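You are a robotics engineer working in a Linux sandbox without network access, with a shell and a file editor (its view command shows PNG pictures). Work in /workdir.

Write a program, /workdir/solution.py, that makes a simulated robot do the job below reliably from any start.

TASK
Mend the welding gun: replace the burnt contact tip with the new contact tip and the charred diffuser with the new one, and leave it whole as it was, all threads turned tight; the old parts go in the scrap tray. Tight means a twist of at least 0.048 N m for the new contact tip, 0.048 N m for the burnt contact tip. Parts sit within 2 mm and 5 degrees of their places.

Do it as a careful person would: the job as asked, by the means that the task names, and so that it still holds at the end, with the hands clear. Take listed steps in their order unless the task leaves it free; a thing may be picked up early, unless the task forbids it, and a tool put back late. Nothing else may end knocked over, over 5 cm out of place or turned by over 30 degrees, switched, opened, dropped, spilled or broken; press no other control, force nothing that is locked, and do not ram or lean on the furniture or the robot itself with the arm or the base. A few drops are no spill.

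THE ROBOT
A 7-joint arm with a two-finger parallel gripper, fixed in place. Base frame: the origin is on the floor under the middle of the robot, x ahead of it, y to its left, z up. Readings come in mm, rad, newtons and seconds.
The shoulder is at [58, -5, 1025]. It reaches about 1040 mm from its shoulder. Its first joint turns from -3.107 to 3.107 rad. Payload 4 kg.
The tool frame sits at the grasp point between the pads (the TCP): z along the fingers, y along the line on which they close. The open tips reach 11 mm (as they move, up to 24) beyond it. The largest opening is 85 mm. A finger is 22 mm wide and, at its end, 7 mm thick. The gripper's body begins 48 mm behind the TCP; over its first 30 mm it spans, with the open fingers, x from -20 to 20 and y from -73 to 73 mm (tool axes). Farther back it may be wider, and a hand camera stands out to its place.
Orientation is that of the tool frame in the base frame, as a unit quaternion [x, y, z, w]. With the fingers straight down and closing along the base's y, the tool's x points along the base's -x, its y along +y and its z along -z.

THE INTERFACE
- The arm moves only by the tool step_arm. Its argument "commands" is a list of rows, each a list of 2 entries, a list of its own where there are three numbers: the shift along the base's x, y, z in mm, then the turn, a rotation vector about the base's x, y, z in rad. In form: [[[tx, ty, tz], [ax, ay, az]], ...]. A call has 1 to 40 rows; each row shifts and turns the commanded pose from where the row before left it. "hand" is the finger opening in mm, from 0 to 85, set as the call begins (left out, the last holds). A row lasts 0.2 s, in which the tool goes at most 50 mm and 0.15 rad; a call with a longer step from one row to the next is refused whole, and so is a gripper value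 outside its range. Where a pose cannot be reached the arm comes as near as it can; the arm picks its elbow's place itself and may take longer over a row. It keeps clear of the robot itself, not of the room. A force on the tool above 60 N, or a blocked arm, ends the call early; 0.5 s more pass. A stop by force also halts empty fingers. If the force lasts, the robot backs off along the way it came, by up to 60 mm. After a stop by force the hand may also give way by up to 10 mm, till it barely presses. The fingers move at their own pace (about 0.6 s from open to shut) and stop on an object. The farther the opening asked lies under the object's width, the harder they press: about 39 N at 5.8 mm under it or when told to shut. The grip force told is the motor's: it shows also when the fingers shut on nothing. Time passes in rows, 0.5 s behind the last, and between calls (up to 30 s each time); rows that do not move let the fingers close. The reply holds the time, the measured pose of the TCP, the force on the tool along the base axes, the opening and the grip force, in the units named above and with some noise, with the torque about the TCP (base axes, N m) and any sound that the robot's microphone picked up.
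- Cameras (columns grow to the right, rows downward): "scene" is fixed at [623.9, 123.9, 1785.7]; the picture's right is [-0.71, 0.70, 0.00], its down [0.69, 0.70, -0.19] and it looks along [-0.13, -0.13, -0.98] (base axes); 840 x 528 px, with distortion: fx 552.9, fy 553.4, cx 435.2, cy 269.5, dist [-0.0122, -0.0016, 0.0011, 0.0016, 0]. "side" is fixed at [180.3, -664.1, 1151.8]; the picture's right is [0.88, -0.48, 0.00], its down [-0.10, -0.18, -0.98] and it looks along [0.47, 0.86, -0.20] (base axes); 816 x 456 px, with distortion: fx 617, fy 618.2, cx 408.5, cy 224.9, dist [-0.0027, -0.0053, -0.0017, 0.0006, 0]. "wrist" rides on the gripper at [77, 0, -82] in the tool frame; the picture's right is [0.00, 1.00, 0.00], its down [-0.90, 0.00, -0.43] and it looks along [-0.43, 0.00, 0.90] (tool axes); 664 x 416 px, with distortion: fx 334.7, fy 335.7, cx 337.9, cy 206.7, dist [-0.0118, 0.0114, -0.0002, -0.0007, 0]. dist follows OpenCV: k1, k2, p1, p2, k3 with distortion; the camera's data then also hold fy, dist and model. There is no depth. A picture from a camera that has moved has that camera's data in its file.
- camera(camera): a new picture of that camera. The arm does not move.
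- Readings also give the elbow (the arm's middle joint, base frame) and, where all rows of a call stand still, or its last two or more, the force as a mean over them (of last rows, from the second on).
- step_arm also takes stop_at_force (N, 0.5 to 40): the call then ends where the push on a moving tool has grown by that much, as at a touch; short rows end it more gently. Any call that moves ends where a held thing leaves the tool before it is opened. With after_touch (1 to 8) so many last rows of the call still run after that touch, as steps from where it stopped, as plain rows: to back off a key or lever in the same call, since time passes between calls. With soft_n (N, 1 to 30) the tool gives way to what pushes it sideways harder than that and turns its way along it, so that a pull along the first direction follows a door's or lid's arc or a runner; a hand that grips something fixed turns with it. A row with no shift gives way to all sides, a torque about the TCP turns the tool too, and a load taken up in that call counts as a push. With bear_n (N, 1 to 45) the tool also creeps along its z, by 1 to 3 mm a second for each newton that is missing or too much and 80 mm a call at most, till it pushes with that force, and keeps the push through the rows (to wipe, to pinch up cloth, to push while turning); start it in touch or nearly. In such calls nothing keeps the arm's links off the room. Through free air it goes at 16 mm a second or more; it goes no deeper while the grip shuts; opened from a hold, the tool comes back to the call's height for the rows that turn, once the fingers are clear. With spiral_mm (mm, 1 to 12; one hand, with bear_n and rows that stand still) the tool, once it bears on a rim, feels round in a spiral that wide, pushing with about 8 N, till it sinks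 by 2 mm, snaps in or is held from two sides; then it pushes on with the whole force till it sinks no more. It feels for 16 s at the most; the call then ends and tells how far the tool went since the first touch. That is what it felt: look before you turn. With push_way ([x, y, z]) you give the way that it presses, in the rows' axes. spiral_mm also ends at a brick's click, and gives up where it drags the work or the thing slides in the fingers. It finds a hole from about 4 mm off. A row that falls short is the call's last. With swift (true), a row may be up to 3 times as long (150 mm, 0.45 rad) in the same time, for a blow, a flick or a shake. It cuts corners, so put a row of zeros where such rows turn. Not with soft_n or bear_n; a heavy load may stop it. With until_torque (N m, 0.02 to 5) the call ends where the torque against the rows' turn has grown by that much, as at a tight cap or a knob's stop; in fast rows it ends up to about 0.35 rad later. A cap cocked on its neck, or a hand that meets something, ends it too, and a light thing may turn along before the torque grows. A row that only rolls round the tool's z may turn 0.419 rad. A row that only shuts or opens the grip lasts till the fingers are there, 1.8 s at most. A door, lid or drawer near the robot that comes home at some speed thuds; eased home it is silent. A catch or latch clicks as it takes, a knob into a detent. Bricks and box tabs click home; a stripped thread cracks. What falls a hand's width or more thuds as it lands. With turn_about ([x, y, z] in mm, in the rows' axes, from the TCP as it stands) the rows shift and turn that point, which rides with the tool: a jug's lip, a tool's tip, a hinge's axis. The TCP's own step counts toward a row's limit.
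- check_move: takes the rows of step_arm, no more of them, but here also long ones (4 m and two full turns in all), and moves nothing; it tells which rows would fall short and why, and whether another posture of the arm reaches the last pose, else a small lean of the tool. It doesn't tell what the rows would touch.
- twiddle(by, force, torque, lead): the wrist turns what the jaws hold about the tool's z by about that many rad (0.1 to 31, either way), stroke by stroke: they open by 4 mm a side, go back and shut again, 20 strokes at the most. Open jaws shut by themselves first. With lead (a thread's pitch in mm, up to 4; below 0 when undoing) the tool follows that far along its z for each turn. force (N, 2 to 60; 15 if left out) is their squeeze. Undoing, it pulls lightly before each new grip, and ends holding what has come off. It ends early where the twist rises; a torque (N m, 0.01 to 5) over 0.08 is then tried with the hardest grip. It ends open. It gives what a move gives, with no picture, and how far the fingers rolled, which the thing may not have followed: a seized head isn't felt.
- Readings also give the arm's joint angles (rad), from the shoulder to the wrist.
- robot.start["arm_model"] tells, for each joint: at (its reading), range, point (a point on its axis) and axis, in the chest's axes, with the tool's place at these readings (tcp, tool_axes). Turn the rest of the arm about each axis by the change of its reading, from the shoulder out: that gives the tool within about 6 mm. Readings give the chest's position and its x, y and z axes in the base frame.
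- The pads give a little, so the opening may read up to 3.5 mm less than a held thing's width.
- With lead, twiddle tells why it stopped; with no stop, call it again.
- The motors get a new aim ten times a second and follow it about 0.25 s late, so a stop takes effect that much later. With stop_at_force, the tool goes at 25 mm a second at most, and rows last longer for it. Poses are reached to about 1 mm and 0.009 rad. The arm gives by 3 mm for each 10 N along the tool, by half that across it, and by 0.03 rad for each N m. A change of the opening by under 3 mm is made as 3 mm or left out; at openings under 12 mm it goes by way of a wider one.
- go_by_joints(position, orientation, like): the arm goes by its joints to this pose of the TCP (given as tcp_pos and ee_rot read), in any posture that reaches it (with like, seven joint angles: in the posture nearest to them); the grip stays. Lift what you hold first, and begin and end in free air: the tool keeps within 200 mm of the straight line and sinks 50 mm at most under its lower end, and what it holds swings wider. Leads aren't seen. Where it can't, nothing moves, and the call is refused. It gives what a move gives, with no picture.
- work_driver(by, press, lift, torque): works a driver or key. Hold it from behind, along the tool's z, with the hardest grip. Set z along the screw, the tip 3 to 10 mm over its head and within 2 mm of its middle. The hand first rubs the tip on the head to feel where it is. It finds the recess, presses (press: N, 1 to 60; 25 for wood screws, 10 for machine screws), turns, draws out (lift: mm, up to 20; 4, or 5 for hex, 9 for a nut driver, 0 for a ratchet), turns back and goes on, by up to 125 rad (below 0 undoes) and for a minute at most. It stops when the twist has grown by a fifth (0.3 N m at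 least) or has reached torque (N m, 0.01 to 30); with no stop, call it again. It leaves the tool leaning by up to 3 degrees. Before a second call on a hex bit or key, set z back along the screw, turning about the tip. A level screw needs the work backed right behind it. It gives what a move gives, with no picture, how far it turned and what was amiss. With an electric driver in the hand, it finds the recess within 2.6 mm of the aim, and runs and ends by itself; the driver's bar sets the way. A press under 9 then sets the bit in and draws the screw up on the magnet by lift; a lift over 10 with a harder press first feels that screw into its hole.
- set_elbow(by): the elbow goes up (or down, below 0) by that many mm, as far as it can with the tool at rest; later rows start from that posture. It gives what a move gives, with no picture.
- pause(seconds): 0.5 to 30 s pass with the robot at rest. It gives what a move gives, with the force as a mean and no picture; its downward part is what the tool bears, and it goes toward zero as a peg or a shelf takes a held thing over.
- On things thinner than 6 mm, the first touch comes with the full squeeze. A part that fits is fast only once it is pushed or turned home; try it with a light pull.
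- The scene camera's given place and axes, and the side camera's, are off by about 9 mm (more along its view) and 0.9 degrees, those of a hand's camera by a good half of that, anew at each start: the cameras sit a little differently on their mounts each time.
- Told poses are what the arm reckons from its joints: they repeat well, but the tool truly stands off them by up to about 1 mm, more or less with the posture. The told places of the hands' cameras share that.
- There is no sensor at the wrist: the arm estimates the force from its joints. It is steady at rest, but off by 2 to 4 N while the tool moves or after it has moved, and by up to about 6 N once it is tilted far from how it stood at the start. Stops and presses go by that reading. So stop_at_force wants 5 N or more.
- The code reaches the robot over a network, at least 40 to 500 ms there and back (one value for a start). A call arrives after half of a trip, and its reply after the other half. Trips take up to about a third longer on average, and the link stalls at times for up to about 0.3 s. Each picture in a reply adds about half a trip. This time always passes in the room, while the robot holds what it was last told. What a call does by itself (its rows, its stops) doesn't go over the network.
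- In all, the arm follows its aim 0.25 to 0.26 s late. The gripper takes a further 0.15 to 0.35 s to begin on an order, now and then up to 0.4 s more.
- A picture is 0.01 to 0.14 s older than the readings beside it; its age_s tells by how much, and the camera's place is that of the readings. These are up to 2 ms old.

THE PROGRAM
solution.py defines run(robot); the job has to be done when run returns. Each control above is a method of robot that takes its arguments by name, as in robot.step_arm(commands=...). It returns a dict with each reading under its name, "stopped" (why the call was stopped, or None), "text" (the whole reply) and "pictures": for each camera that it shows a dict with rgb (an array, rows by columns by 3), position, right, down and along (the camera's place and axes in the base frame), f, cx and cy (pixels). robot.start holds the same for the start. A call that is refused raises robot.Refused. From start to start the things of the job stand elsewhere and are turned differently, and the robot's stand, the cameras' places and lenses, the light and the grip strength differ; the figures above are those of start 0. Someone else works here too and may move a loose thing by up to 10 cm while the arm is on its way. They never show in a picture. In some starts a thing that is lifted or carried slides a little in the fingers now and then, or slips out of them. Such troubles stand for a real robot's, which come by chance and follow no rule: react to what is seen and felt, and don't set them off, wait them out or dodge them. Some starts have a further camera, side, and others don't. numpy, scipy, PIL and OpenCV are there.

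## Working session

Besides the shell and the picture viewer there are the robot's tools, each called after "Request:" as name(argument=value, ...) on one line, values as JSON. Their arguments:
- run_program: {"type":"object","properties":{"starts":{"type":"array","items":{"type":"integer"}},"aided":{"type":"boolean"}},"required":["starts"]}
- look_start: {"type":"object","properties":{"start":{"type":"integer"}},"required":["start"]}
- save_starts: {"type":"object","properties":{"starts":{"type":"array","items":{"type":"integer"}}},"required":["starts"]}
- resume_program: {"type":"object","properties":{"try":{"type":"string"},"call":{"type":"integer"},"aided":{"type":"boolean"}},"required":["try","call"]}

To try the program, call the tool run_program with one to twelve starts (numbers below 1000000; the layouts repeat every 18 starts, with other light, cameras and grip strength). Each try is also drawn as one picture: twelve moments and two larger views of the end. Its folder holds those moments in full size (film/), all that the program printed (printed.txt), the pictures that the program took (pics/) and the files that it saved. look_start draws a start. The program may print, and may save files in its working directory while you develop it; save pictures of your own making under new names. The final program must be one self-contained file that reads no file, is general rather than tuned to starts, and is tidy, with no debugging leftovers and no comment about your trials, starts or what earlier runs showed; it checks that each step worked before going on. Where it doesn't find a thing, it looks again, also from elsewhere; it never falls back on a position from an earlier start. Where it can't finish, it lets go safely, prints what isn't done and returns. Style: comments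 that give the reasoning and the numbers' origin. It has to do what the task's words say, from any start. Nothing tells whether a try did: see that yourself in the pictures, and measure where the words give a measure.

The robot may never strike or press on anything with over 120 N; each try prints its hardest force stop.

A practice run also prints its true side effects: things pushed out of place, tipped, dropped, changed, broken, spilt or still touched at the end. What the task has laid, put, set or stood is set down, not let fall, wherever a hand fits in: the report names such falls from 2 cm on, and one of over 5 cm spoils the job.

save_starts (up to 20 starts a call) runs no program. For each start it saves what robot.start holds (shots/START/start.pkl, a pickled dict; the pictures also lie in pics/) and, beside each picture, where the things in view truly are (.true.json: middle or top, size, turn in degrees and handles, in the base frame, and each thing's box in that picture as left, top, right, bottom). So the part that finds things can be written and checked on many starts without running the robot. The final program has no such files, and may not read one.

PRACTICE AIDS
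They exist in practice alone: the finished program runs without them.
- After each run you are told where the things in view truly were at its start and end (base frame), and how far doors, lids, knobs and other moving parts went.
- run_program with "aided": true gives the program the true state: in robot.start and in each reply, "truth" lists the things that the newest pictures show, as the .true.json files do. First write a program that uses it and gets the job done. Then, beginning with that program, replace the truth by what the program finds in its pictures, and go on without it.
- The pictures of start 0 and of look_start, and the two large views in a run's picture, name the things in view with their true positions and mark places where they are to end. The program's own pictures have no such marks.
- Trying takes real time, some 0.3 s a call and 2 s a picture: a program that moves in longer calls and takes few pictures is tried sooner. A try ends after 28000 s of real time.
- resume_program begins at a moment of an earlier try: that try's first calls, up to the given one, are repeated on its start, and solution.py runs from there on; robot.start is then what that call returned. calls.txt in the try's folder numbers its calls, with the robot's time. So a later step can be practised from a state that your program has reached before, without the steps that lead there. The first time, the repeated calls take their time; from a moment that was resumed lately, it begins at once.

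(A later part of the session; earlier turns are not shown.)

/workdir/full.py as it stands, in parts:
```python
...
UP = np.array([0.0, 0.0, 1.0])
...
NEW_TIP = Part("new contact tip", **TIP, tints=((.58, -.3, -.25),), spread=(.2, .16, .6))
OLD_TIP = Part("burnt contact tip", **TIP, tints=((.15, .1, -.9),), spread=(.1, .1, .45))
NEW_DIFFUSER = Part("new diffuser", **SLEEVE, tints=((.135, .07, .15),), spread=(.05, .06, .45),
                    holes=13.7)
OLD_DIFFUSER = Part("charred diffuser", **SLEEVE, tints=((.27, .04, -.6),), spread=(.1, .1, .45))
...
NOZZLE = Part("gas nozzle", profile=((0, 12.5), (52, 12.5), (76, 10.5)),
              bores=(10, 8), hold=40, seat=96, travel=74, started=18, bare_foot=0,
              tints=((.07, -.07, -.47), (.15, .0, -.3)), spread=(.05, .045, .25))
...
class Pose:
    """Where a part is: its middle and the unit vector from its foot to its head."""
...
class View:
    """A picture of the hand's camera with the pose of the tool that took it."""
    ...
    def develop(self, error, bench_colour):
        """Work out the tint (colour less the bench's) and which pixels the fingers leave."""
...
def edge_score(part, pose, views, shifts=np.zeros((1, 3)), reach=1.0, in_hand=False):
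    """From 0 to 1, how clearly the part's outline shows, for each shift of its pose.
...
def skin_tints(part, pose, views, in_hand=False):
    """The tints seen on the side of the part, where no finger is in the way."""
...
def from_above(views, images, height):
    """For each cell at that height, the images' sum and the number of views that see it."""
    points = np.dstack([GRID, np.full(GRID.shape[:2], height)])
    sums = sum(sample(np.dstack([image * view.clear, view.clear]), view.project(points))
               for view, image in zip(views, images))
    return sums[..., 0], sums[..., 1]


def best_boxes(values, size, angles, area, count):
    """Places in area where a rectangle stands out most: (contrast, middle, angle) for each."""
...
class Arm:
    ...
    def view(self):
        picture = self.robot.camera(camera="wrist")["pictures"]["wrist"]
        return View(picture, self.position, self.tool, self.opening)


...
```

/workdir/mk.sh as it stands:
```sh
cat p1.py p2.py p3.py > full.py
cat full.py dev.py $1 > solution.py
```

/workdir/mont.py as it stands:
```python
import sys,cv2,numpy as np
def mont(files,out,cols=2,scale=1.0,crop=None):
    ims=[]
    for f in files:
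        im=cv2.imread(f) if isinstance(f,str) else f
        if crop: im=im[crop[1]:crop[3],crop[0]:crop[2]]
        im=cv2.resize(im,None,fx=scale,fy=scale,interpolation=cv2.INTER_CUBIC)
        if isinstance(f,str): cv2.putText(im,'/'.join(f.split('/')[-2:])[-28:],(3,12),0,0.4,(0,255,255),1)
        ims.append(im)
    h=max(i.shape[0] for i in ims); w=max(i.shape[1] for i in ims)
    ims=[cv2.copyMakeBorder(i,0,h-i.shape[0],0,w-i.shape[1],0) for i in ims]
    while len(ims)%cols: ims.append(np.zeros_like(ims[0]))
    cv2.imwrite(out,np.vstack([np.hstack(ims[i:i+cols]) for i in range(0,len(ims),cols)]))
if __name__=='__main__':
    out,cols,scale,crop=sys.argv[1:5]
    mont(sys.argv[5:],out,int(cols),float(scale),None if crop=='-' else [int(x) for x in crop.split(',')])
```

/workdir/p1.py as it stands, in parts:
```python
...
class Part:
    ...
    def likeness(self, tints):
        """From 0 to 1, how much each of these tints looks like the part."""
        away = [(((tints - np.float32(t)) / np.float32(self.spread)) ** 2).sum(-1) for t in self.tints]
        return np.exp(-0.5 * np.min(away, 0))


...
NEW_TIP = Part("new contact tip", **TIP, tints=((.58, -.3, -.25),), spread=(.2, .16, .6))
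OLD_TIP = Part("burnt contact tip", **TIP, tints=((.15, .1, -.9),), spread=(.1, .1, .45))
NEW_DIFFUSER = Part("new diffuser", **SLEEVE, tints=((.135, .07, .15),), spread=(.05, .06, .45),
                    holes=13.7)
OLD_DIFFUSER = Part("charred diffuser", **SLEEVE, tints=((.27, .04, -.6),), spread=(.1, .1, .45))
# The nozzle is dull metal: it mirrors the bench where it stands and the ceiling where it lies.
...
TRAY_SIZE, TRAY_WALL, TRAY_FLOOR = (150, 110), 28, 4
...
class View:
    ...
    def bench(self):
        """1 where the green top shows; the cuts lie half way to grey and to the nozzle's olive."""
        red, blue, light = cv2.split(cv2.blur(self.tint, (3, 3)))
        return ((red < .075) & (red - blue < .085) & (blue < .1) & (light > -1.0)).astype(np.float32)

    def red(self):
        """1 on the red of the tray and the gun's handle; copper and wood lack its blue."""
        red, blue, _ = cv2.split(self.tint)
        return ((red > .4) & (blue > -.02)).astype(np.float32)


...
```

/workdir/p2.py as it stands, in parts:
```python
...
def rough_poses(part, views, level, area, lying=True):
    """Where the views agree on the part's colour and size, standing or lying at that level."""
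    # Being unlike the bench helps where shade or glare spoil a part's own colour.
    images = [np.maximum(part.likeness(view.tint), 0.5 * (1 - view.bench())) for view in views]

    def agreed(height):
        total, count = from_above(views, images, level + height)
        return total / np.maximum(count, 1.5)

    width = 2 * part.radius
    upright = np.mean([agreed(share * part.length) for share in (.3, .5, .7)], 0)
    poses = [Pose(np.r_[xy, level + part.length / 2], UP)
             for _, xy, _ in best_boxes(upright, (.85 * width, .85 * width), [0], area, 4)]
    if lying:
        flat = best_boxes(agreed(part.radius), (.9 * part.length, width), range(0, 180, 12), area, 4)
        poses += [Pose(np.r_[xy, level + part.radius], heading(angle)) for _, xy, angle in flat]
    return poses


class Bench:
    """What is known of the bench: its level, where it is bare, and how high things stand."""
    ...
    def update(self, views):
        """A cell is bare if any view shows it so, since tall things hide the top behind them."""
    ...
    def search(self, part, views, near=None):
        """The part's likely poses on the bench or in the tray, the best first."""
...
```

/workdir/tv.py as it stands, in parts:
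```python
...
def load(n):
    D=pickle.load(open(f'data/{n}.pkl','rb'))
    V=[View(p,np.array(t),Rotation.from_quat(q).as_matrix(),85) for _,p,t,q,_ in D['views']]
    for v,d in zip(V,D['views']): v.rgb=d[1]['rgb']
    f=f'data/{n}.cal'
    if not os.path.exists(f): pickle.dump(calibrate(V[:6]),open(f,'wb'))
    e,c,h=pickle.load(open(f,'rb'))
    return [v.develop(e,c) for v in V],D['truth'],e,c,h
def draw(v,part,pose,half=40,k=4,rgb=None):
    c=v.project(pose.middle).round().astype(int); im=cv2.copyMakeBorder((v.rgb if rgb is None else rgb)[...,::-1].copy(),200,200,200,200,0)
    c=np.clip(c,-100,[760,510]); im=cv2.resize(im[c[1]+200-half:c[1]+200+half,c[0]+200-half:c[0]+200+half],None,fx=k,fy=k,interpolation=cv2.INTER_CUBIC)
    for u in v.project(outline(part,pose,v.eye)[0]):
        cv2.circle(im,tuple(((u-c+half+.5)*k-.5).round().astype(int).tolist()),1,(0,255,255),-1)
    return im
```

```bash
cd /workdir && sed -n 421,1000p p3.py
```

```text
    # ---- looking

    def look(self):
        return self.arm.view().develop(*self.calibration)

    def tour(self, stops):
        """Raw views from the stops of a tour, beginning at its nearer end."""
        arm, views = self.arm, []
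        for stop in stops if arm.stance.yaw < 180 else stops[::-1]:
            if self.planner:
                self.planner.go([stop], opening=WIDE)
            else:
                arm.follow(line([arm.stance, stop])[1:])
            views.append(arm.view())
        return views

    def look_over(self, stops):
        views = [view.develop(*self.calibration) for view in self.tour(stops)]
        self.bench.update(views)
        self.bench.find_tray(views)
        return views

    def look_close(self, point, count=2):
        """Views of a point from different sides."""
        views = []
        for _ in range(count):
            if self.planner.go(self.planner.lookouts(point, 60, views[-1] if views else None), opening=WIDE):
                views.append(self.look())
        return views

    def unfold(self):
        """Bring the arm into its plain posture, elbow up and wrist untwisted, if it is not."""
        arm, joints = self.arm, self.arm.reading["joint angles"]
        if abs(joints[2]) > 0.9 or abs(joints[4]) > 0.9:
            stop = min(TOURS[0], key=lambda stop: abs(stop.yaw - arm.stance.yaw) + 9 * abs(stop.pitch))
            turn = math.radians(stop.yaw - arm.middle_yaw(stop.position))
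            arm.call("go_by_joints", position=stop.position.tolist(),
                     orientation=Rotation.from_matrix(stop.tool).as_quat().tolist(),
                     like=[math.radians(bearing(stop.position - arm.shoulder)), 0.4, 0, 1.2, 0, 1.5, turn])

    def survey(self):
        """Calibrate the camera, then find the gun and measure it closely."""
        self.arm.set_hand(WIDE)
        self.unfold()
        views, trouble = [], None
        for stops in TOURS:
            views += self.tour(stops)
            try:
                error, colour, level = calibrate(views)
                self.calibration = error, colour
                self.find_gun(views, level)
                break
            except Trouble as amiss:
                trouble = amiss
        else:
            raise trouble
        self.bench.find_tray(views)
        for part in (NEW_TIP, NEW_DIFFUSER):
            for pose in self.bench.search(part, views)[:1]:
                self.bench.parts[part] = pose

    def find_gun(self, views, level):
        bench = Bench(views, level)
        nozzles = [refine(NOZZLE, rough, views, span=21, rises=(-3, 0, 3))
                   for rough in rough_poses(NOZZLE, views, level + NOZZLE.seat, bench.top, lying=False)]
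        nozzle = max(nozzles, key=lambda pose: pose.score, default=None)
        if nozzle is None or nozzle.score < 0.2:
            raise Trouble("the gun can't be found")
        bench.find_gun(nozzle.middle)
        self.bench, self.planner = bench, Planner(self.arm, bench)
        close = self.look_close(nozzle.middle + 20 * UP, count=3)
        nozzle = refine(NOZZLE, nozzle, close, rises=np.arange(-4.5, 5, 1.5))
        if nozzle.score < SURE:
            raise Trouble("the gun's nozzle can't be made out")
        # The seated nozzle gives the bench's level better than the far views do.
        bench.level = nozzle.at(NOZZLE, 0)[2] - NOZZLE.seat
        bench.find_gun(nozzle.middle)
        bench.parts.update({part: bench.seat(part) for part in (NOZZLE, OLD_TIP, OLD_DIFFUSER)})

    def inspect(self, part, rough):
        """The part's pose from close views of where it is thought to be, or None."""
        bench = self.bench
        bench.parts[part] = rough
        views = self.look_close(rough.middle)
        if not views:
            return None
        bench.update(views)
        bench.find_tray(views)
        if bench.on_gun(rough):
            poses = [refine(part, bench.seat(part), views, span=1.5, rises=np.arange(-3, part.travel + 3, 1.5))]
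        else:
            poses = bench.search(part, views, near=rough.middle)
        return poses[0] if poses and poses[0].score > SURE else None

    def guesses(self, part):
        """Where to look for a part: where it was last, then wherever the tours show its like."""
        if part in self.bench.parts:
            yield self.bench.parts[part]
        for stops in TOURS:
            self.bench.parts.pop(part, None)
            tried = []
            for pose in self.bench.search(part, self.look_over(stops)):
                if len(tried) < 3 and pose.score > 0.15 and all(
                        np.linalg.norm(pose.middle - other) > 50 for other in tried):
                    tried.append(pose.middle)
                    yield pose

    def locate(self, part):
        for rough in self.guesses(part):
            pose = self.inspect(part, rough)
            if pose:
                self.bench.parts[part] = pose
                return pose
        self.bench.parts.pop(part, None)
        raise Trouble(f"the {part.name} can't be found")

    def locate_tray(self):
        """Look for the tray where it was, then all over: it may have been moved."""
        bench = self.bench
        if bench.tray and self.planner.go(self.planner.lookouts(bench.tray[0], 170)):
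            if bench.find_tray([self.look()]):
                return
        for stops in TOURS:
            if bench.find_tray(self.look_over(stops)):
                return
        raise Trouble("the scrap tray can't be found")

    # ---- handling

    def go_round(self, part, pose, for_gun=False):
        """Bring the open fingers down round a part; returns its pose as last seen."""
        arm, grips = self.arm, self.planner.grips(part, pose, for_gun)
        lift = hover(part, pose, grips[0]) if grips else 0
        grip = self.planner.go(grips, lift, finger_gap(part))
        if not grip:
            raise Trouble(f"the hand can't get at the {part.name}")
        if not self.bench.on_gun(pose):
            # A last look from right over it shows whether it has rolled or been moved since.
            seen = refine(part, pose, [self.look()], span=3)
            if seen.score < SURE:
                raise Slip
            turn = 0 if pose.standing else wrap(bearing(seen.axis) - bearing(pose.axis))
            grip = Stance.putting(grip.in_hand(pose).middle, seen.middle, grip.yaw + turn, grip.pitch)
            pose = seen
        arm.settle(grip.raised(lift))
        arm.feel_down(grip.position[2])
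        if arm.position[2] > grip.position[2] + 3:
            arm.feel_down(grip.position[2])      # the force's drift alone doesn't stop it twice
        if arm.position[2] > grip.position[2] + 3:
            raise Slip
        arm.settle(grip)
        return pose

    def take(self, part, pose, for_gun=False):
        """Grip a part and lift it clear of the gun or of what it rests on."""
        arm, on_gun = self.arm, self.bench.on_gun(pose)
        if on_gun:
            pose = Pose(np.r_[self.bench.gun[0][:2], pose.middle[2]], UP)
        arm.grip(part, self.go_round(part, pose, for_gun))
        if on_gun and part in (OLD_TIP, NEW_TIP):
            self.unscrew()
        arm.rise(part.travel + 12 if on_gun else 15, step=8)

    def unscrew(self):
        """The thread is four turns long; a call does two and a half."""
        arm = self.arm
        part, held, arm.part = arm.part, arm.held, None     # the fingers open between strokes
        for _ in range(3):
            if "come off" in arm.call("twiddle", by=-31, force=60, lead=-THREAD_PITCH)["text"]:
                return arm.grip(part, arm.stance.in_room(held))
        raise Slip

    def carry(self, choices, lift):
        """Carry the held part to `lift` over one of the stances that choices() gives.

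        There the hand is turned and shifted by as much as the part has slid in the
        fingers. Returns the stance that is left to go down to, or None.
        """
        arm = self.arm
        for _ in range(3):
            stance = self.planner.go(choices(), lift)
            if not stance:
                return None
            before, seen = arm.held, fit_in_hand(arm.part, arm.held, self.look())
            if seen.score > SURE / 2:
                arm.held = seen
            turn = wrap(lean(before) - lean(arm.held))
            if abs(turn) < 8:
                stance = Stance.putting(arm.held.middle, stance.place(before.middle), stance.yaw, stance.pitch + turn)
                arm.settle(stance.raised(lift))
                return stance
        return None

    def let_go(self):
        """Open the fingers and draw them up clear of the part."""
        arm, part = self.arm, self.arm.part
        pose = self.bench.parts[part] = arm.release()
        arm.rise(hover(part, pose, arm.stance))

    def put_down(self, spot, for_gun=False):
        """Lower the held part on to a spot until it touches, and let go."""
        arm = self.arm
        stance = self.carry(lambda: self.planner.at_rest(spot, for_gun), lift=20)
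        if not stance:
            raise Trouble(f"the {arm.part.name} can't be put down")
        for _ in range(2):
            arm.feel_down(stance.position[2] - 8)
            if arm.position[2] < stance.position[2] + 5:
                break
        self.let_go()

    def park(self):
        self.put_down(self.bench.free_spot(self.arm.part), for_gun=True)

    def put_in_tray(self):
        """Each old part has its own half of the tray, so that neither is set on the other."""
        self.locate_tray()
        middle, angle = self.bench.tray
        others = [pose.middle for part, pose in self.bench.parts.items()
                  if part != self.arm.part and self.bench.in_tray(pose)]
        spots = [middle + side * heading(angle) + TRAY_FLOOR * UP for side in (-28, 28)]
        self.put_down(max(spots, key=lambda spot: min((np.linalg.norm(spot - other) for other in others),
                                                      default=-np.linalg.norm(spot - self.arm.position))))

    def put_on(self):
        """Set the held part on the gun. If the grip won't do for that, it is laid down instead."""
        arm, part = self.arm, self.arm.part
        for _ in range(2):
            lift = part.travel + 16
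            stance = ready_for_gun(part, arm.held) and self.carry(self.planner.on_seat, lift)
            if not stance:
                break
            if self.feel_on(part, stance):
                return self.let_go()
            arm.rise(stance.position[2] + lift - arm.position[2])
        self.park()

    def feel_on(self, part, seated):
        """Lower a part toward the stance in which it is seated, feeling round where it is caught."""
        arm = self.arm
        for attempt in range(3):
            arm.feel_down(seated.position[2] - 4)
            # A tip sinks only 3 mm into its bore, too little to tell by height alone.
            if part is not NEW_TIP and arm.position[2] < seated.position[2] + part.started:
                arm.bear_down(12 if part is NOZZLE else 5)
                return True
            felt = arm.bear_down(8, spiral_mm=4 + attempt)["text"]
            if part is NEW_TIP and "it sank" in felt:
                return True
        return False

    def screw_tight(self, pose):
        """Turn the tip down until a fresh grip gets it no further.

        0.12 N m is two and a half times what counts as tight; the thread bears over 0.2.
        """
        arm = self.arm
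        self.go_round(NEW_TIP, Pose(np.r_[self.bench.gun[0][:2], pose.middle[2]], UP))
        tight = False
        for _ in range(5):
            reply = arm.call("twiddle", by=31, force=30, torque=0.12, lead=THREAD_PITCH)
            tight = "rose to the torque" in reply["text"] and abs(reply["fingers rolled"]) < 0.5
            if tight:
                break
        arm.set_hand(finger_gap(NEW_TIP))
        arm.rise(45)
        return tight

    def press_home(self, pose):
        """Press on the nozzle's rim with shut fingertips: its catch takes more than a grip holds."""
        arm, rim = self.arm, self.bench.seat(NOZZLE).at(NOZZLE, NOZZLE.length)
        lift = pose.at(NOZZLE, NOZZLE.length)[2] - rim[2] + 12
        home = self.planner.go([Stance.putting([0, 0, fingertip(0)], rim, yaw, 0)
                                for yaw, _ in sorted(self.planner.yaws(rim), key=lambda yaw: yaw[1])], lift)
        if not home:
            raise Trouble("the hand can't get over the nozzle")
        arm.set_hand(0)
        arm.settle(home.raised(lift))
        arm.feel_down(home.position[2] - 2)
        heard = ""
        for force in (25, 35, 45, 45):
            heard += arm.bear_down(force)["text"]
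            if "snap" in heard:
                break
        arm.rise(50)
        return "snap" in heard or arm.position[2] - 50 < home.position[2] + 1.5

    # ---- the steps

    def lost(self, part):
        """After a slip, note where to look first and let whatever fell come to rest."""
        arm, bench = self.arm, self.bench
        fingers = arm.stance.place(np.array([0, 0, 20]))
        if bench.on_gun(Pose(fingers, UP)):
            bench.parts[part] = bench.seat(part)
        else:
            bench.parts[part] = Pose(np.r_[fingers[:2], bench.level + part.length / 2], UP)
        arm.set_hand(finger_gap(part))
        arm.call("pause", seconds=2)

    def remove(self, part, put, is_there):
        """Take a part off the gun and put it away, until a look shows that it is there."""
        pose = self.bench.parts[part] if self.bench.on_gun(self.bench.parts[part]) else self.locate(part)
        for _ in range(TRIES):
            if is_there(pose):
                return
            try:
                self.take(part, pose)
                put()
            except Slip:
                self.lost(part)
            pose = self.locate(part)
        raise Trouble(f"the {part.name} can't be put away")

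    def install(self, part, fasten=None):
        """Put a part on the gun and fasten it, until a look shows that it is home."""
        fast, fastenings = not fasten, 0
        for _ in range(TRIES + 2):
            pose = self.locate(part)
            gap = pose.middle[2] - self.bench.seat(part).middle[2] if self.bench.on_gun(pose) else math.inf
            if fast and gap < 1.7:
                return
            try:
                if fasten and gap < part.started + 2 and fastenings < 2:
                    fastenings += 1
                    fast = fasten(pose)
                else:
                    fast, fastenings = not fasten, 0
                    self.take(part, pose, for_gun=True)
                    self.put_on()
            except Slip:
                self.lost(part)
        raise Trouble(f"the {part.name} won't go home")

    def scrap(self, part):
        self.remove(part, self.put_in_tray, lambda pose: self.bench.tray and self.bench.in_tray(pose))

    def steps(self):
        return [("find the gun", self.survey),
                ("take off the nozzle",
                 lambda: self.remove(NOZZLE, self.park, lambda pose: not self.bench.on_gun(pose))),
                ("scrap the burnt tip", lambda: self.scrap(OLD_TIP)),
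                ("scrap the charred diffuser", lambda: self.scrap(OLD_DIFFUSER)),
                ("put on the new diffuser", lambda: self.install(NEW_DIFFUSER)),
                ("screw in the new tip", lambda: self.install(NEW_TIP, self.screw_tight)),
                ("press the nozzle home", lambda: self.install(NOZZLE, self.press_home)),
                ("see that the old parts are still in the tray",
                 lambda: [self.scrap(part) for part in (OLD_TIP, OLD_DIFFUSER)])]

    def withdraw(self):
        """Set down whatever is still held, and take the hand up and away from the work."""
        arm = self.arm
        if arm.part:
            try:
                self.park()
            except Trouble:
                arm.feel_down(arm.position[2] - 150)
                self.let_go()
            except Slip:
                pass
        if self.planner:
            self.planner.go([Stance(TOURS[0][1].position, yaw) for yaw in (arm.stance.yaw, 180)], opening=WIDE)


def run(robot):
    job = Job(robot)
    steps = job.steps()
    for number, (_, step) in enumerate(steps):
        try:
            step()
        except (Trouble, robot.Refused) as trouble:
            print(f"Stopped: {trouble}. Not done: " + "; ".join(name for name, _ in steps[number:]) + ".")
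            break
    else:
        print("The gun is mended and the old parts are in the scrap tray.")
    try:
        job.withdraw()
    except (Trouble, Slip, robot.Refused) as trouble:
        print(f"The hand could not be drawn back: {trouble}.")
```

```bash
cd /workdir && cat dev.py tv.py; cat runs/016_start19/printed.txt | cut -c1-260; ls runs/016_start19 runs/016_start19/pics
```

```text
# ======================= development harness (not part of the final program)
import pickle, time, traceback
np.set_printoptions(precision=1, suppress=True, linewidth=200)
REC = []; T = {}; _run = run
def _extra(rep):
    skip=('t:','tcp_pos','ee_rot','force:','torque:','gripper_width','grip_force','joint angles','elbow','chest','joints allow','mean force')
    return ' | '.join(l for l in rep['text'].split('\n') if not l.startswith(skip))
class Spy:
    def __init__(s, r): s.r = r; s.start = r.start; s.Refused = r.Refused; s.n = 0; s.t = 0; s.low = 1e9
    def __getattr__(s, name):
        def f(**kw):
            rep = getattr(s.r, name)(**kw); s.n += 1
            for t in rep.get('truth', []):
                if 'centre' in t: T[t['name']] = t
            if name == 'camera':
                s.pic = rep['pictures']['wrist']; s.truth = rep.get('truth')
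            elif name == 'check_move':
                if 'fall short' in rep['text']: print('      check:', rep['text'][:150])
            else:
                s.t = rep['t']; e = _extra(rep); s.low = min(s.low, rep['elbow'][2])
                if e or name != 'step_arm' or 'bear_n' in kw:
                    print('   #%d %.0fs %s' % (s.n, s.t, name), {k: v for k, v in kw.items() if k not in ('commands', 'push_way', 'like', 'orientation')}, rep['tcp_pos'], 'F', rep['force'], 'w', rep['gripper_width'], e.replace('the force on the tool changed by as much as was asked; the commanded pose now lies on the row\'s line, as far along as the tool got','touch').replace('; the commanded pose is now the measured one','')[:260])
            return rep
        return f
def _err(part, pose):
    t = T.get(part.name)
    return '' if t is None else ' err %s tilt %s' % (pose.middle - t['centre'], t['tilt'])
def _wrap(owner, name, after=None, before=None):
    f = owner[name] if isinstance(owner, dict) else getattr(owner, name)
    def g(*a, **k):
        if before: before(*a, **k)
        r = f(*a, **k)
        if after: after(r, *a, **k)
        return r
    if isinstance(owner, dict): owner[name] = g
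    else: setattr(owner, name, g)
def _view(v, arm):
    v.n = len(REC); p = dict(SPY.pic); p['rgb'] = cv2.imencode('.png', p['rgb'])[1]
    REC.append(dict(pic=p, tcp=v.tcp, tool=v.tool, opening=v.opening, truth=SPY.truth, call=SPY.n, part=arm.part and arm.part.name, held=arm.held and (arm.held.middle, arm.held.axis)))
LOG = []
_wrap(Arm, 'view', _view)
def _search(r, b, part, views, near=None):
    print('   search', part.name, [v.n for v in views], [(p.middle.round().tolist(), 'S%d' % p.axis[2] if p.standing else 'L%.0f' % bearing(p.axis), round(p.score, 2)) for p in r[:3]].__repr__().replace('np.float64',''), 'holes %.2f/%.2f' % (hole_depth(part, r[0], views), hole_depth(part, Pose(r[0].middle, -r[0].axis), views)) if r and part.holes else '')
    LOG.append(('search', part.name, [v.n for v in views], near, b.level, b.gun, b.tray, [(p.middle, p.axis, p.score) for p in r]))
_wrap(Bench, 'search', _search)
def _refine(r, part, rough, views, span=4.5, rises=(0,)):
    if span in (1.5, 3, 4.5):
        print('   refine', part.name, [v.n for v in views], r.middle, 'd', r.middle - rough.middle, '%.2f' % r.score, _err(part, r))
        LOG.append(('refine', part.name, [v.n for v in views], (rough.middle, rough.axis), span, rises, (r.middle, r.axis, r.score)))
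_wrap(globals(), 'refine', _refine)
def _hand(r, part, exp, v):
    print('   in hand', part.name, v.n, 'exp', exp.middle, '%.1f' % lean(exp), 'got', r.middle, '%.1f %.2f' % (lean(r), r.score), 'true', (T[part.name]['centre'] - v.tcp) @ v.tool if part.name in T else '', T.get(part.name, {}).get('tilt', ''))
    LOG.append(('hand', part.name, v.n, (exp.middle, exp.axis), (r.middle, r.axis, r.score)))
_wrap(globals(), 'fit_in_hand', _hand)
_wrap(Job, 'inspect', lambda r, j, part, rough: print('  inspect', part.name, '->', r and (r.middle, '%.2f' % r.score, _err(part, r))))
_wrap(Arm, 'grip', lambda r, a, part, pose: print('  grip', part.name, a.position, 'yaw %.0f pitch %.0f w %.1f f %.0f' % (a.stance.yaw, a.stance.pitch, a.opening, a.reading['grip_force']), a.held.middle, '%.0f' % lean(a.held)))
_wrap(Job, 'carry', lambda r, j, *a, **k: print('  carry ->', r and (r.position, round(r.yaw), round(r.pitch)), np.round(j.arm.reading['joint angles'], 1)))
for _n in ('survey', 'take', 'park', 'put_in_tray', 'put_on', 'screw_tight', 'press_home', 'lost', 'remove', 'install', 'withdraw', 'look_over'):
    _wrap(Job, _n, before=lambda j, *a, _n=_n, **k: print('%s #%d %.0fs' % (_n.upper() if _n in ('lost','look_over') else _n, SPY.n, SPY.t), *[x.name for x in a if isinstance(x, Part)]))
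_init = Job.__init__
def _jinit(s, r):
    global JOB
    _init(s, r); JOB = s
Job.__init__ = _jinit
def run(robot):
    global SPY
    SPY = Spy(robot); t0 = time.process_time()
    try:
        _run(SPY)
    finally:
        b = JOB.bench
        pickle.dump(dict(rec=REC, log=LOG, cal=JOB.calibration, bench=b and (b.level, b.gun, b.tray)), open('rec.pkl', 'wb'))
        print('calls', SPY.n, 'pics', len(REC), 'cpu %.0f' % (time.process_time() - t0), 'lowest elbow', SPY.low)
from full import *
import pickle,time,os
from mont import mont
np.set_printoptions(precision=1,suppress=True,linewidth=200)
def load(n):
    D=pickle.load(open(f'data/{n}.pkl','rb'))
    V=[View(p,np.array(t),Rotation.from_quat(q).as_matrix(),85) for _,p,t,q,_ in D['views']]
    for v,d in zip(V,D['views']): v.rgb=d[1]['rgb']
    f=f'data/{n}.cal'
    if not os.path.exists(f): pickle.dump(calibrate(V[:6]),open(f,'wb'))
    e,c,h=pickle.load(open(f,'rb'))
    return [v.develop(e,c) for v in V],D['truth'],e,c,h
def draw(v,part,pose,half=40,k=4,rgb=None):
    c=v.project(pose.middle).round().astype(int); im=cv2.copyMakeBorder((v.rgb if rgb is None else rgb)[...,::-1].copy(),200,200,200,200,0)
    c=np.clip(c,-100,[760,510]); im=cv2.resize(im[c[1]+200-half:c[1]+200+half,c[0]+200-half:c[0]+200+half],None,fx=k,fy=k,interpolation=cv2.INTER_CUBIC)
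    for u in v.project(outline(part,pose,v.eye)[0]):
        cv2.circle(im,tuple(((u-c+half+.5)*k-.5).round().astype(int).tolist()),1,(0,255,255),-1)
    return im
survey #0 0s
   refine gas nozzle [6, 7, 8] [629.9 150.  874.6] d [0.1 0.1 0.8] 0.46  err [-0.1  0.   0.6] tilt 0
   search new contact tip [0, 1, 2, 3, 4, 5] [([563.0, -20.0, 747.0], 'L-102', (0.6)), ([562.0, -16.0, 759.0], 'S1', (0.5)), ([562.0, -16.0, 759.0], 'S1', (0.5))] 
   search new diffuser [0, 1, 2, 3, 4, 5] [([469.0, 187.0, 752.0], 'S1', (0.53)), ([467.0, 188.0, 750.0], 'L1', (0.28)), ([807.0, -25.0, 750.0], 'L172', (0.23))] holes -0.04/0.00
remove #22 34s gas nozzle
take #22 34s gas nozzle
  grip gas nozzle [630.  149.7 892.5] yaw 270 pitch -0 w 25.2 f 44 [ 0.3 -0.  17.9] 0
   #36 58s step_arm {} [630.0, 149.6, 977.7] F [0.2, 1.2, -3.3] w 25.2 heard: pop
park #36 58s
   in hand gas nozzle 9 exp [ 0.3 -0.  17.9] 0.0 got [ 0.3  0.  21.7] -1.3 0.43 true [-0.2  0.5 22.1] 0
  carry -> (array([500. ,  98.2, 800.3]), 270, 1) [ 0.3  0.6  0.2  1.8 -0.1  0.7  1.4]
   #44 68s step_arm {'stop_at_force': 7} [499.6, 97.7, 799.8] F [0.1, 1.2, -0.2] w 25.2 stopped in row 8: touch
   search gas nozzle [10, 11] [([500.0, 97.0, 779.0], 'S1', (0.38)), ([475.0, 94.0, 753.0], 'L-173', (0.11)), ([377.0, 52.0, 753.0], 'L-89', (0.08))] 
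  inspect gas nozzle -> (array([500. ,  96.8, 778.6]), '0.38', ' err [ 0.  -0.2  0.6] tilt 0')
remove #53 80s burnt contact tip
take #53 80s burnt contact tip
  grip burnt contact tip [629.9 150.2 913. ] yaw 180 pitch 0 w 12.0 f 44 [ 0.1  0.  20.4] -0
   #61 155s twiddle {'by': -31, 'force': 60, 'lead': -1.25} [630.2, 150.3, 915.4] F [-0.8, 1.8, -1.3] w 18.5 fingers rolled: -12.741 | strokes: 5
   #62 225s twiddle {'by': -31, 'force': 60, 'lead': -1.25} [629.6, 149.6, 923.3] F [0.2, 0.7, -0.1] w 12.0 fingers rolled: -12.566 | strokes: 5 | stopped: it has come off its thread and is still held
  grip burnt contact tip [629.6 149.6 923.1] yaw 370 pitch 1 w 12.0 f 44 [ 0.1  0.  20.2] -0
put_in_tray #64 228s
   in hand burnt contact tip 13 exp [ 0.1  0.  20.2] -0.3 got [-0.4  0.  20.9] 0.5 0.13 true [-0.5 -0.2 21.4] 1
  carry -> (array([467.1, 367.6, 782.8]), 330, 0) [ 0.5  0.9 -0.5  1.4  0.4  0.9  1.6]
   #72 238s step_arm {'stop_at_force': 7} [467.0, 367.5, 783.5] F [1.6, -0.2, 1.3] w 12.0 stopped in row 7: touch
   search burnt contact tip [14, 15] [([378.0, 337.0, 747.0], 'L91', (0.23)), ([510.0, 416.0, 763.0], 'S-1', (0.06)), ([415.0, 402.0, 763.0], 'S1', (0.05))] 
  inspect burnt contact tip -> None
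LOOK_OVER #81 249s
   search burnt contact tip [16, 17, 18, 19, 20, 21] [([624.0, 392.0, 747.0], 'L-88', (0.35)), ([468.0, 187.0, 759.0], 'S1', (0.33)), ([619.0, 352.0, 759.0], 'S1', (0.27))] 
   search burnt contact tip [22, 23] [([630.0, 422.0, 747.0], 'L73', (0.22)), ([641.0, 445.0, 747.0], 'L48', (0.2)), ([628.0, 370.0, 747.0], 'L-6', (0.2))] 
  inspect burnt contact tip -> None
   search burnt contact tip [24, 25] [([380.0, 207.0, 747.0], 'L89', (0.14)), ([466.0, 191.0, 747.0], 'L76', (0.11)), ([472.0, 191.0, 759.0], 'S1', (0.09))] 
  inspect burnt contact tip -> None
   search burnt contact tip [26, 27] [([663.0, 478.0, 747.0], 'L51', (0.19)), ([728.0, 548.0, 759.0], 'S-1', (0.19)), ([674.0, 488.0, 759.0], 'S1', (0.19))] 
  inspect burnt contact tip -> None
LOOK_OVER #120 319s
   search burnt contact tip [28, 29, 30, 31, 32, 33, 34] [([621.0, 369.0, 747.0], 'L73', (0.3)), ([469.0, 187.0, 759.0], 'S1', (0.29)), ([469.0, 187.0, 759.0], 'S1', (0.29))] 
   search burnt contact tip [35, 36] [([625.0, 410.0, 747.0], 'L83', (0.26)), ([631.0, 377.0, 759.0], 'S1', (0.22)), ([628.0, 420.0, 759.0], 'S1', (0.21))] 
  inspect burnt contact tip -> None
   search burnt contact tip [37, 38] [([374.0, 100.0, 759.0], 'S1', (0.25)), ([378.0, 100.0, 747.0], 'L83', (0.24)), ([469.0, 187.0, 759.0], 'S1', (0.18))] 
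  inspect burnt contact tip -> None
   search burnt contact tip [39, 40] [([714.0, 539.0, 759.0], 'S1', (0.17)), ([699.0, 522.0, 759.0], 'S1', (0.17)), ([679.0, 499.0, 747.0], 'L-132', (0.17))] 
  inspect burnt contact tip -> None
Stopped: the burnt contact tip can't be found. Not done: scrap the burnt tip; scrap the charred diffuser; put on the new diffuser; screw in the new tip; press the nozzle home; see that the old parts are still in the tray.
withdraw #163 398s
calls 165 pics 41 cpu 28 lowest elbow 1113.0
runs/016_start19:
calls.txt
film
film.png
pics
printed.txt
rec.pkl
solution.py

runs/016_start19/pics:
000_scene.json
000_scene.png
000_side.json
000_side.png
000_wrist.json
000_wrist.png
003_wrist.json
003_wrist.png
006_wrist.json
006_wrist.png
008_wrist.json
008_wrist.png
011_wrist.json
011_wrist.png
013_wrist.json
013_wrist.png
016_wrist.json
016_wrist.png
020_wrist.json
020_wrist.png
023_wrist.json
023_wrist.png
027_wrist.json
027_wrist.png
048_wrist.json
048_wrist.png
062_wrist.json
062_wrist.png
066_wrist.json
066_wrist.png
084_wrist.json
084_wrist.png
087_wrist.json
087_wrist.png
096_wrist.json
096_wrist.png
099_wrist.json
099_wrist.png
103_wrist.json
103_wrist.png
106_wrist.json
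106_wrist.png
109_wrist.json
109_wrist.png
112_wrist.json
112_wrist.png
116_wrist.json
116_wrist.png
119_wrist.json
119_wrist.png
124_wrist.json
124_wrist.png
127_wrist.json
127_wrist.png
130_wrist.json
130_wrist.png
133_wrist.json
133_wrist.png
137_wrist.json
137_wrist.png
142_wrist.json
142_wrist.png
147_wrist.json
147_wrist.png
150_wrist.json
150_wrist.png
153_wrist.json
153_wrist.png
156_wrist.json
156_wrist.png
160_wrist.json
160_wrist.png
163_wrist.json
163_wrist.png
166_wrist.json
166_wrist.png
169_wrist.json
169_wrist.png
174_wrist.json
174_wrist.png
177_wrist.json
177_wrist.png
180_wrist.json
180_wrist.png
184_wrist.json
184_wrist.png
189_wrist.json
189_wrist.png
```

```bash
cd /workdir && cat > rv.py <<'EOF'
from full import *
import pickle,time,os,glob
from mont import mont
from tv import draw
np.set_printoptions(precision=2,suppress=True,linewidth=200)
PARTS={p.name:p for p in (NEW_TIP,OLD_TIP,NEW_DIFFUSER,OLD_DIFFUSER,NOZZLE)}
def loadrec(d):
    R=pickle.load(open(d+'/rec.pkl','rb')); V=[]
    for i,r in enumerate(R['rec']):
        p=dict(r['pic']); p['rgb']=cv2.imdecode(p['rgb'],1)
        v=View(p,r['tcp'],r['tool'],r['opening']).develop(*R['cal']); v.rgb=p['rgb']; v.n=i; v.r=r
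        v.T={t['name']:t for t in (r['truth'] or []) if 'centre' in t}
        V.append(v)
    return R,V
EOF
cat > a1.py <<'EOF'
from rv import *
R,V=loadrec('runs/016_start19')
ims=[]
for i in (13,14,15,16,20,21):
    v=V[i]; t=v.T.get('burnt contact tip')
    if not t: continue
    print(i,t)
    pose=Pose(np.array(t['centre']),UP)
    T=skin_tints(OLD_TIP,pose,[v],i==13)
    print(np.percentile(T,[10,50,90],axis=0), edge_score(OLD_TIP,pose,[v],in_hand=i==13))
    ims.append(draw(v,OLD_TIP,pose,50,4))
cv2.imwrite('v/a.png',np.vstack([np.hstack(ims[:3]),np.hstack([cv2.resize(V[i].rgb[...,::-1],(600,376)) for i in (14,15)])]))
EOF
python3 a1.py
```

```text
13 {'name': 'burnt contact tip', 'centre': [468.0, 367.0, 781.0], 'size': [12.0, 12.0, 36.0], 'yaw': -122.0, 'tilt': 1, 'foot_top_z': [763.0, 799.0]}
[[ 0.23  0.05 -2.42]
 [ 0.33  0.08 -1.83]
 [ 0.51  0.12 -1.27]] [0.54]
14 {'name': 'burnt contact tip', 'centre': [467.0, 367.0, 762.0], 'size': [12.0, 12.0, 36.0], 'yaw': -122.0, 'tilt': 0, 'foot_top_z': [744.0, 780.0]}
[[ 0.23  0.05 -1.59]
 [ 0.34  0.1  -1.27]
 [ 0.59  0.12 -0.95]] [0.59]
15 {'name': 'burnt contact tip', 'centre': [467.0, 367.0, 762.0], 'size': [12.0, 12.0, 36.0], 'yaw': -122.0, 'tilt': 0, 'foot_top_z': [744.0, 780.0]}
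[[ 0.26  0.02 -1.37]
 [ 0.33  0.09 -1.26]
 [ 0.5   0.12 -1.  ]] [0.55]
16 {'name': 'burnt contact tip', 'centre': [467.0, 367.0, 762.0], 'size': [12.0, 12.0, 36.0], 'yaw': -122.0, 'tilt': 0, 'foot_top_z': [744.0, 780.0]}Traceback (most recent call last):
  File "/workdir/a1.py", line 10, in <module>
    print(np.percentile(T,[10,50,90],axis=0), edge_score(OLD_TIP,pose,[v],in_hand=i==13))
          ~~~~~~~~~~~~~^^^^^^^^^^^^^^^^^^^^^
    return _quantile_unchecked(
        a, q, axis, out, overwrite_input, method, keepdims, weights)
    return _ureduce(a,
                    func=_quantile_ureduce_func,
    ...<5 lines>...
                    overwrite_input=overwrite_input,
                    method=method)
    r = func(a, **kwargs)
    result = _quantile(arr,
                       quantiles=q,
    ...<2 lines>...
                       out=out,
                       weights=wgt)
    slices_having_nans = np.isnan(arr[-1, ...])
                                  ~~~^^^^^^^^^
IndexError: index -1 is out of bounds for axis 0 with size 0
```

```bash
cd /workdir && sed -i 's/    print(np.percentile(T/    if len(T): print(np.percentile(T/' a1.py && python3 a1.py
```

```text
13 {'name': 'burnt contact tip', 'centre': [468.0, 367.0, 781.0], 'size': [12.0, 12.0, 36.0], 'yaw': -122.0, 'tilt': 1, 'foot_top_z': [763.0, 799.0]}
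[[ 0.23  0.05 -2.42]
 [ 0.33  0.08 -1.83]
 [ 0.51  0.12 -1.27]] [0.54]
14 {'name': 'burnt contact tip', 'centre': [467.0, 367.0, 762.0], 'size': [12.0, 12.0, 36.0], 'yaw': -122.0, 'tilt': 0, 'foot_top_z': [744.0, 780.0]}
[[ 0.23  0.05 -1.59]
 [ 0.34  0.1  -1.27]
 [ 0.59  0.12 -0.95]] [0.59]
15 {'name': 'burnt contact tip', 'centre': [467.0, 367.0, 762.0], 'size': [12.0, 12.0, 36.0], 'yaw': -122.0, 'tilt': 0, 'foot_top_z': [744.0, 780.0]}
[[ 0.26  0.02 -1.37]
 [ 0.33  0.09 -1.26]
 [ 0.5   0.12 -1.  ]] [0.55]
16 {'name': 'burnt contact tip', 'centre': [467.0, 367.0, 762.0], 'size': [12.0, 12.0, 36.0], 'yaw': -122.0, 'tilt': 0, 'foot_top_z': [744.0, 780.0]}
20 {'name': 'burnt contact tip', 'centre': [467.0, 367.0, 762.0], 'size': [12.0, 12.0, 36.0], 'yaw': -122.0, 'tilt': 0, 'foot_top_z': [744.0, 780.0]}
[[ 0.42  0.08 -1.93]
 [ 0.66  0.1  -1.55]
 [ 0.78  0.12 -1.08]] [0.69]
21 {'name': 'burnt contact tip', 'centre': [467.0, 367.0, 762.0], 'size': [12.0, 12.0, 36.0], 'yaw': -122.0, 'tilt': 0, 'foot_top_z': [744.0, 780.0]}
```

View /workdir/v/a.png

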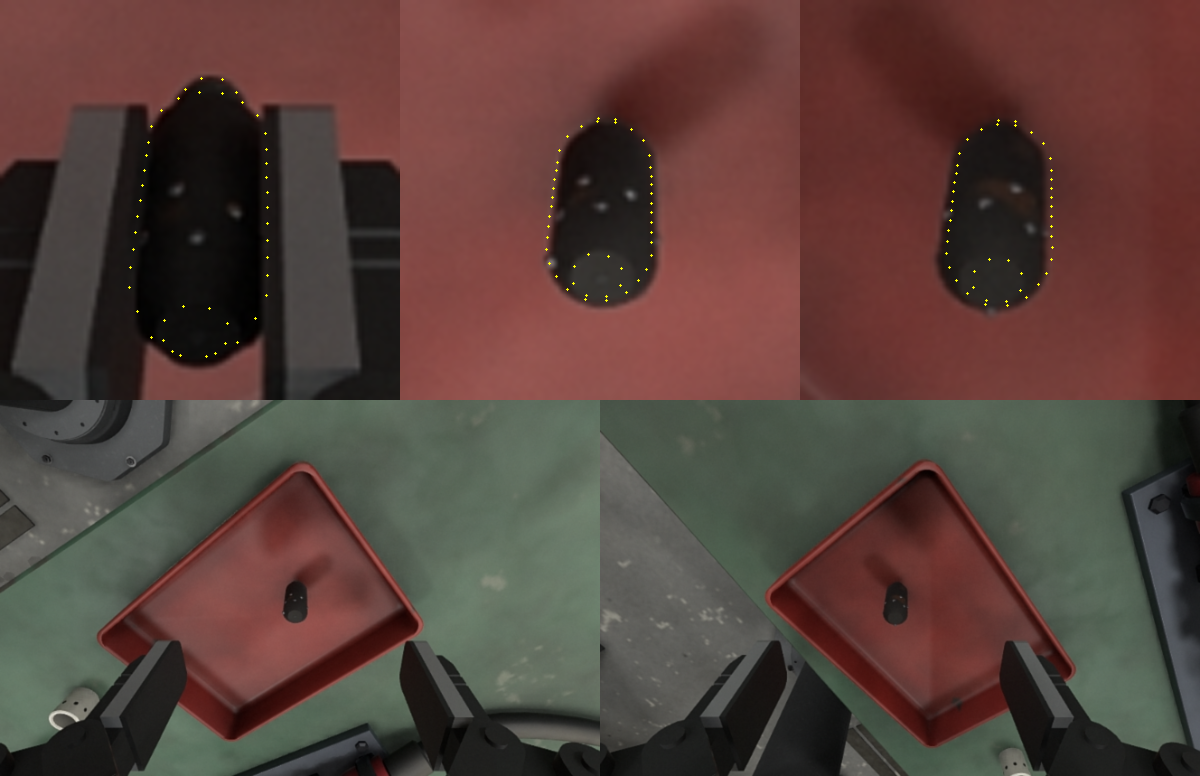

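```bash
cd /workdir && ls runs; cat > a2.py <<'EOF'
from rv import *
R,V=loadrec('runs/016_start19')
ims=[]
for v in V[9:]:
    t=v.T.get('charred diffuser')
    if not t: continue
    pose=Pose(np.array(t['centre']),UP)
    T=skin_tints(OLD_DIFFUSER,pose,[v])
    if len(T):
        print(v.n,t['centre'],np.percentile(T,[10,50,90],axis=0).T.ravel(), edge_score(OLD_DIFFUSER,pose,[v]))
        ims.append(draw(v,OLD_DIFFUSER,pose,30,4))
ims=ims[:15]
while len(ims)%5: ims.append(0*ims[0])
cv2.imwrite('v/a.png',np.vstack([np.hstack(ims[i:i+5]) for i in range(0,len(ims),5)]))
EOF
python3 a2.py
```

```text
002_start9
003_start9
004_start9
005_start9
006_start9
007_start9
008_start9
009_start9
010_start9
011_start18
011_start19
011_start20
011_start21
011_start22
011_start23
011_start24
011_start25
011_start26
012_start27
012_start28
012_start29
012_start30
012_start31
012_start32
012_start33
012_start34
012_start35
013_start9
014_start19
015_start19
016_start19
16 [630.0, 150.0, 869.0] [ 0.27  0.3   0.33 -0.13 -0.08 -0.01 -1.25 -1.   -0.8 ] [0.62]
18 [630.0, 150.0, 869.0] [ 0.25  0.3   0.31 -0.13 -0.04 -0.03 -0.92 -0.67 -0.47] [0.62]
19 [630.0, 150.0, 869.0] [ 0.31  0.33  0.35 -0.12 -0.09 -0.06 -1.1  -0.91 -0.78] [0.65]
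20 [630.0, 150.0, 869.0] [ 0.3   0.32  0.34 -0.16 -0.11 -0.08 -1.33 -1.12 -0.97] [0.65]
31 [630.0, 150.0, 869.0] [ 0.31  0.34  0.36 -0.29 -0.17 -0.12 -1.   -0.83 -0.66] [0.63]
```

View /workdir/v/a.png

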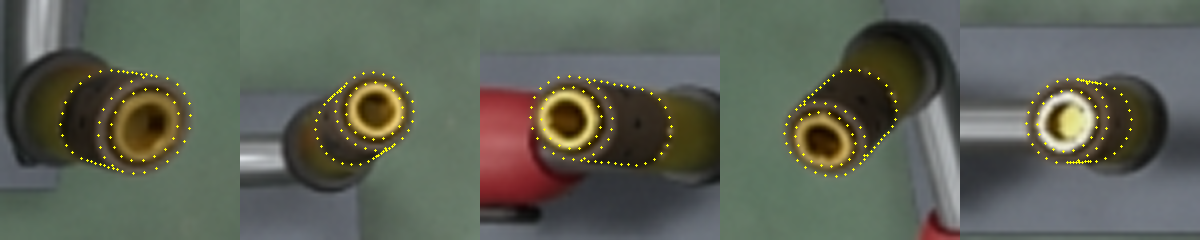

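```bash
cd /workdir && python3 - <<'EOF'
s=open('p1.py').read()
s=s.replace('tints=((.15, .1, -.9),), spread=(.1, .1, .45))','tints=((.26, .09, -1.45),), spread=(.17, .09, .5))')
s=s.replace('tints=((.27, .04, -.6),), spread=(.1, .1, .45))','tints=((.34, -.08, -.95),), spread=(.14, .1, .55))')
open('p1.py','w').write(s)
s=open('p2.py').read()
s=s.replace('''    # Being unlike the bench helps where shade or glare spoil a part's own colour.
    images = [np.maximum(part.likeness(view.tint), 0.5 * (1 - view.bench())) for view in views]''','''    # Being unlike bench and tray helps where shade or glare spoil a part's own colour.
    images = [np.maximum(part.likeness(view.tint), 0.5 * (1 - view.bench() - view.red())) for view in views]''')
open('p2.py','w').write(s)
EOF
sh mk.sh; cat > a3.py <<'EOF'
from rv import *
R,V=loadrec('runs/016_start19')
b=Bench(V[:6],R['bench'][0]); b.gun,b.tray=R['bench'][1:]
b.update(V[14:16])
for vs,near in ((V[14:16],np.array([467,367,762.])),(V[16:22],None),(V[28:35],None),(V[22:24],np.array([624,392,747.]))):
    print([(p.middle.round().tolist(),p.axis.round(1).tolist(),round(p.score,2)) for p in b.search(OLD_TIP,vs,near)[:4]])
EOF
python3 a3.py
```

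```text
[([467.0, 367.0, 759.0], [0.0, 0.0, 1.0], np.float64(0.31)), ([461.0, 359.0, 751.0], [0.6, 0.8, 0.0], np.float64(0.17)), ([600.0, 353.0, 759.0], [0.0, 0.0, 1.0], np.float64(0.12)), ([599.0, 338.0, 747.0], [-0.1, 1.0, 0.0], np.float64(0.11))]
[([466.0, 368.0, 759.0], [0.0, 0.0, 1.0], np.float64(0.3)), ([468.0, 186.0, 759.0], [0.0, 0.0, 1.0], np.float64(0.21)), ([617.0, 336.0, 747.0], [-0.1, -1.0, 0.0], np.float64(0.19)), ([468.0, 186.0, 747.0], [0.1, -1.0, 0.0], np.float64(0.13))]
[([466.0, 367.0, 759.0], [0.0, 0.0, 1.0], np.float64(0.3)), ([618.0, 335.0, 747.0], [0.0, -1.0, 0.0], np.float64(0.21)), ([645.0, 288.0, 767.0], [0.0, 0.0, 1.0], np.float64(0.14)), ([644.0, 340.0, 759.0], [0.0, 0.0, 1.0], np.float64(0.12))]
[([640.0, 322.0, 755.0], [-1.0, 0.3, 0.0], np.float64(0.22)), ([619.0, 348.0, 759.0], [-0.0, -0.0, -1.0], np.float64(0.21)), ([639.0, 343.0, 747.0], [1.0, 0.1, 0.0], np.float64(0.18)), ([617.0, 299.0, 755.0], [-0.0, 1.0, 0.0], np.float64(0.13))]
```

```bash
cd /workdir && cat > a4.py <<'EOF'
from rv import *
R,V=loadrec('runs/016_start19')
print(R['bench'])
for e in R['log']:
    if e[0]=='search': print(e[1],e[2],e[6])
print([t for t in V[14].r['truth'] if 'tray' in t['name']])
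b=Bench(V[:6],R['bench'][0]); b.gun,b.tray=R['bench'][1:]
for vs in (V[:6],V[14:16],V[12:13],V[16:22],V[22:24],V[24:26]):
    total, count = from_above(vs, [view.red() for view in vs], b.level + TRAY_WALL / 2)
    print(best_boxes(total / np.maximum(count, 1), TRAY_SIZE, range(0, 180, 5), b.top, 2))
EOF
python3 a4.py
```

```text
(np.float64(740.634251256698), (array([629.88, 150.01, 740.63]), 89), (array([468.  , 308.  , 740.63]), 170))
new contact tip [0, 1, 2, 3, 4, 5] (array([472.  , 342.  , 740.63]), 100)
new diffuser [0, 1, 2, 3, 4, 5] (array([472.  , 342.  , 740.63]), 100)
gas nozzle [10, 11] (array([472.  , 342.  , 740.63]), 100)
burnt contact tip [14, 15] (array([472.  , 338.  , 740.63]), 100)
burnt contact tip [16, 17, 18, 19, 20, 21] (array([472.  , 342.  , 740.63]), 100)
burnt contact tip [22, 23] (array([474.  , 340.  , 740.63]), 95)
burnt contact tip [24, 25] (array([468.  , 306.  , 740.63]), 170)
burnt contact tip [26, 27] (array([468.  , 306.  , 740.63]), 170)
burnt contact tip [28, 29, 30, 31, 32, 33, 34] (array([472.  , 342.  , 740.63]), 100)
burnt contact tip [35, 36] (array([476.  , 356.  , 740.63]), 95)
burnt contact tip [37, 38] (array([468.  , 308.  , 740.63]), 170)
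burnt contact tip [39, 40] (array([468.  , 308.  , 740.63]), 170)
[{'name': 'scrap tray', 'top': [473.0, 341.0, 744.0], 'size': [140.0, 100.0], 'yaw': -82.0}, {'name': 'scrap tray', 'centre': [473.0, 341.0, 754.0], 'size': [150.0, 110.0, 28.0], 'yaw': -82.0, 'tilt': 0, 'foot_top_z': [740.0, 768.0]}]
[(np.float32(0.90722317), array([472., 342.]), 100), (np.float32(0.26775485), array([636., 292.]), 60)]
[(np.float32(0.76421493), array([472., 338.]), 100)]
[(np.float32(0.84548724), array([472., 340.]), 100), (np.float32(0.12762551), array([624., 202.]), 20)]
[(np.float32(0.9009662), array([472., 342.]), 100), (np.float32(0.2828468), array([636., 290.]), 60)]
[(np.float32(0.70820063), array([474., 340.]), 95), (np.float32(0.2991394), array([ 936., -104.]), 110)]
[(np.float32(0.56105715), array([468., 306.]), 170)]
```

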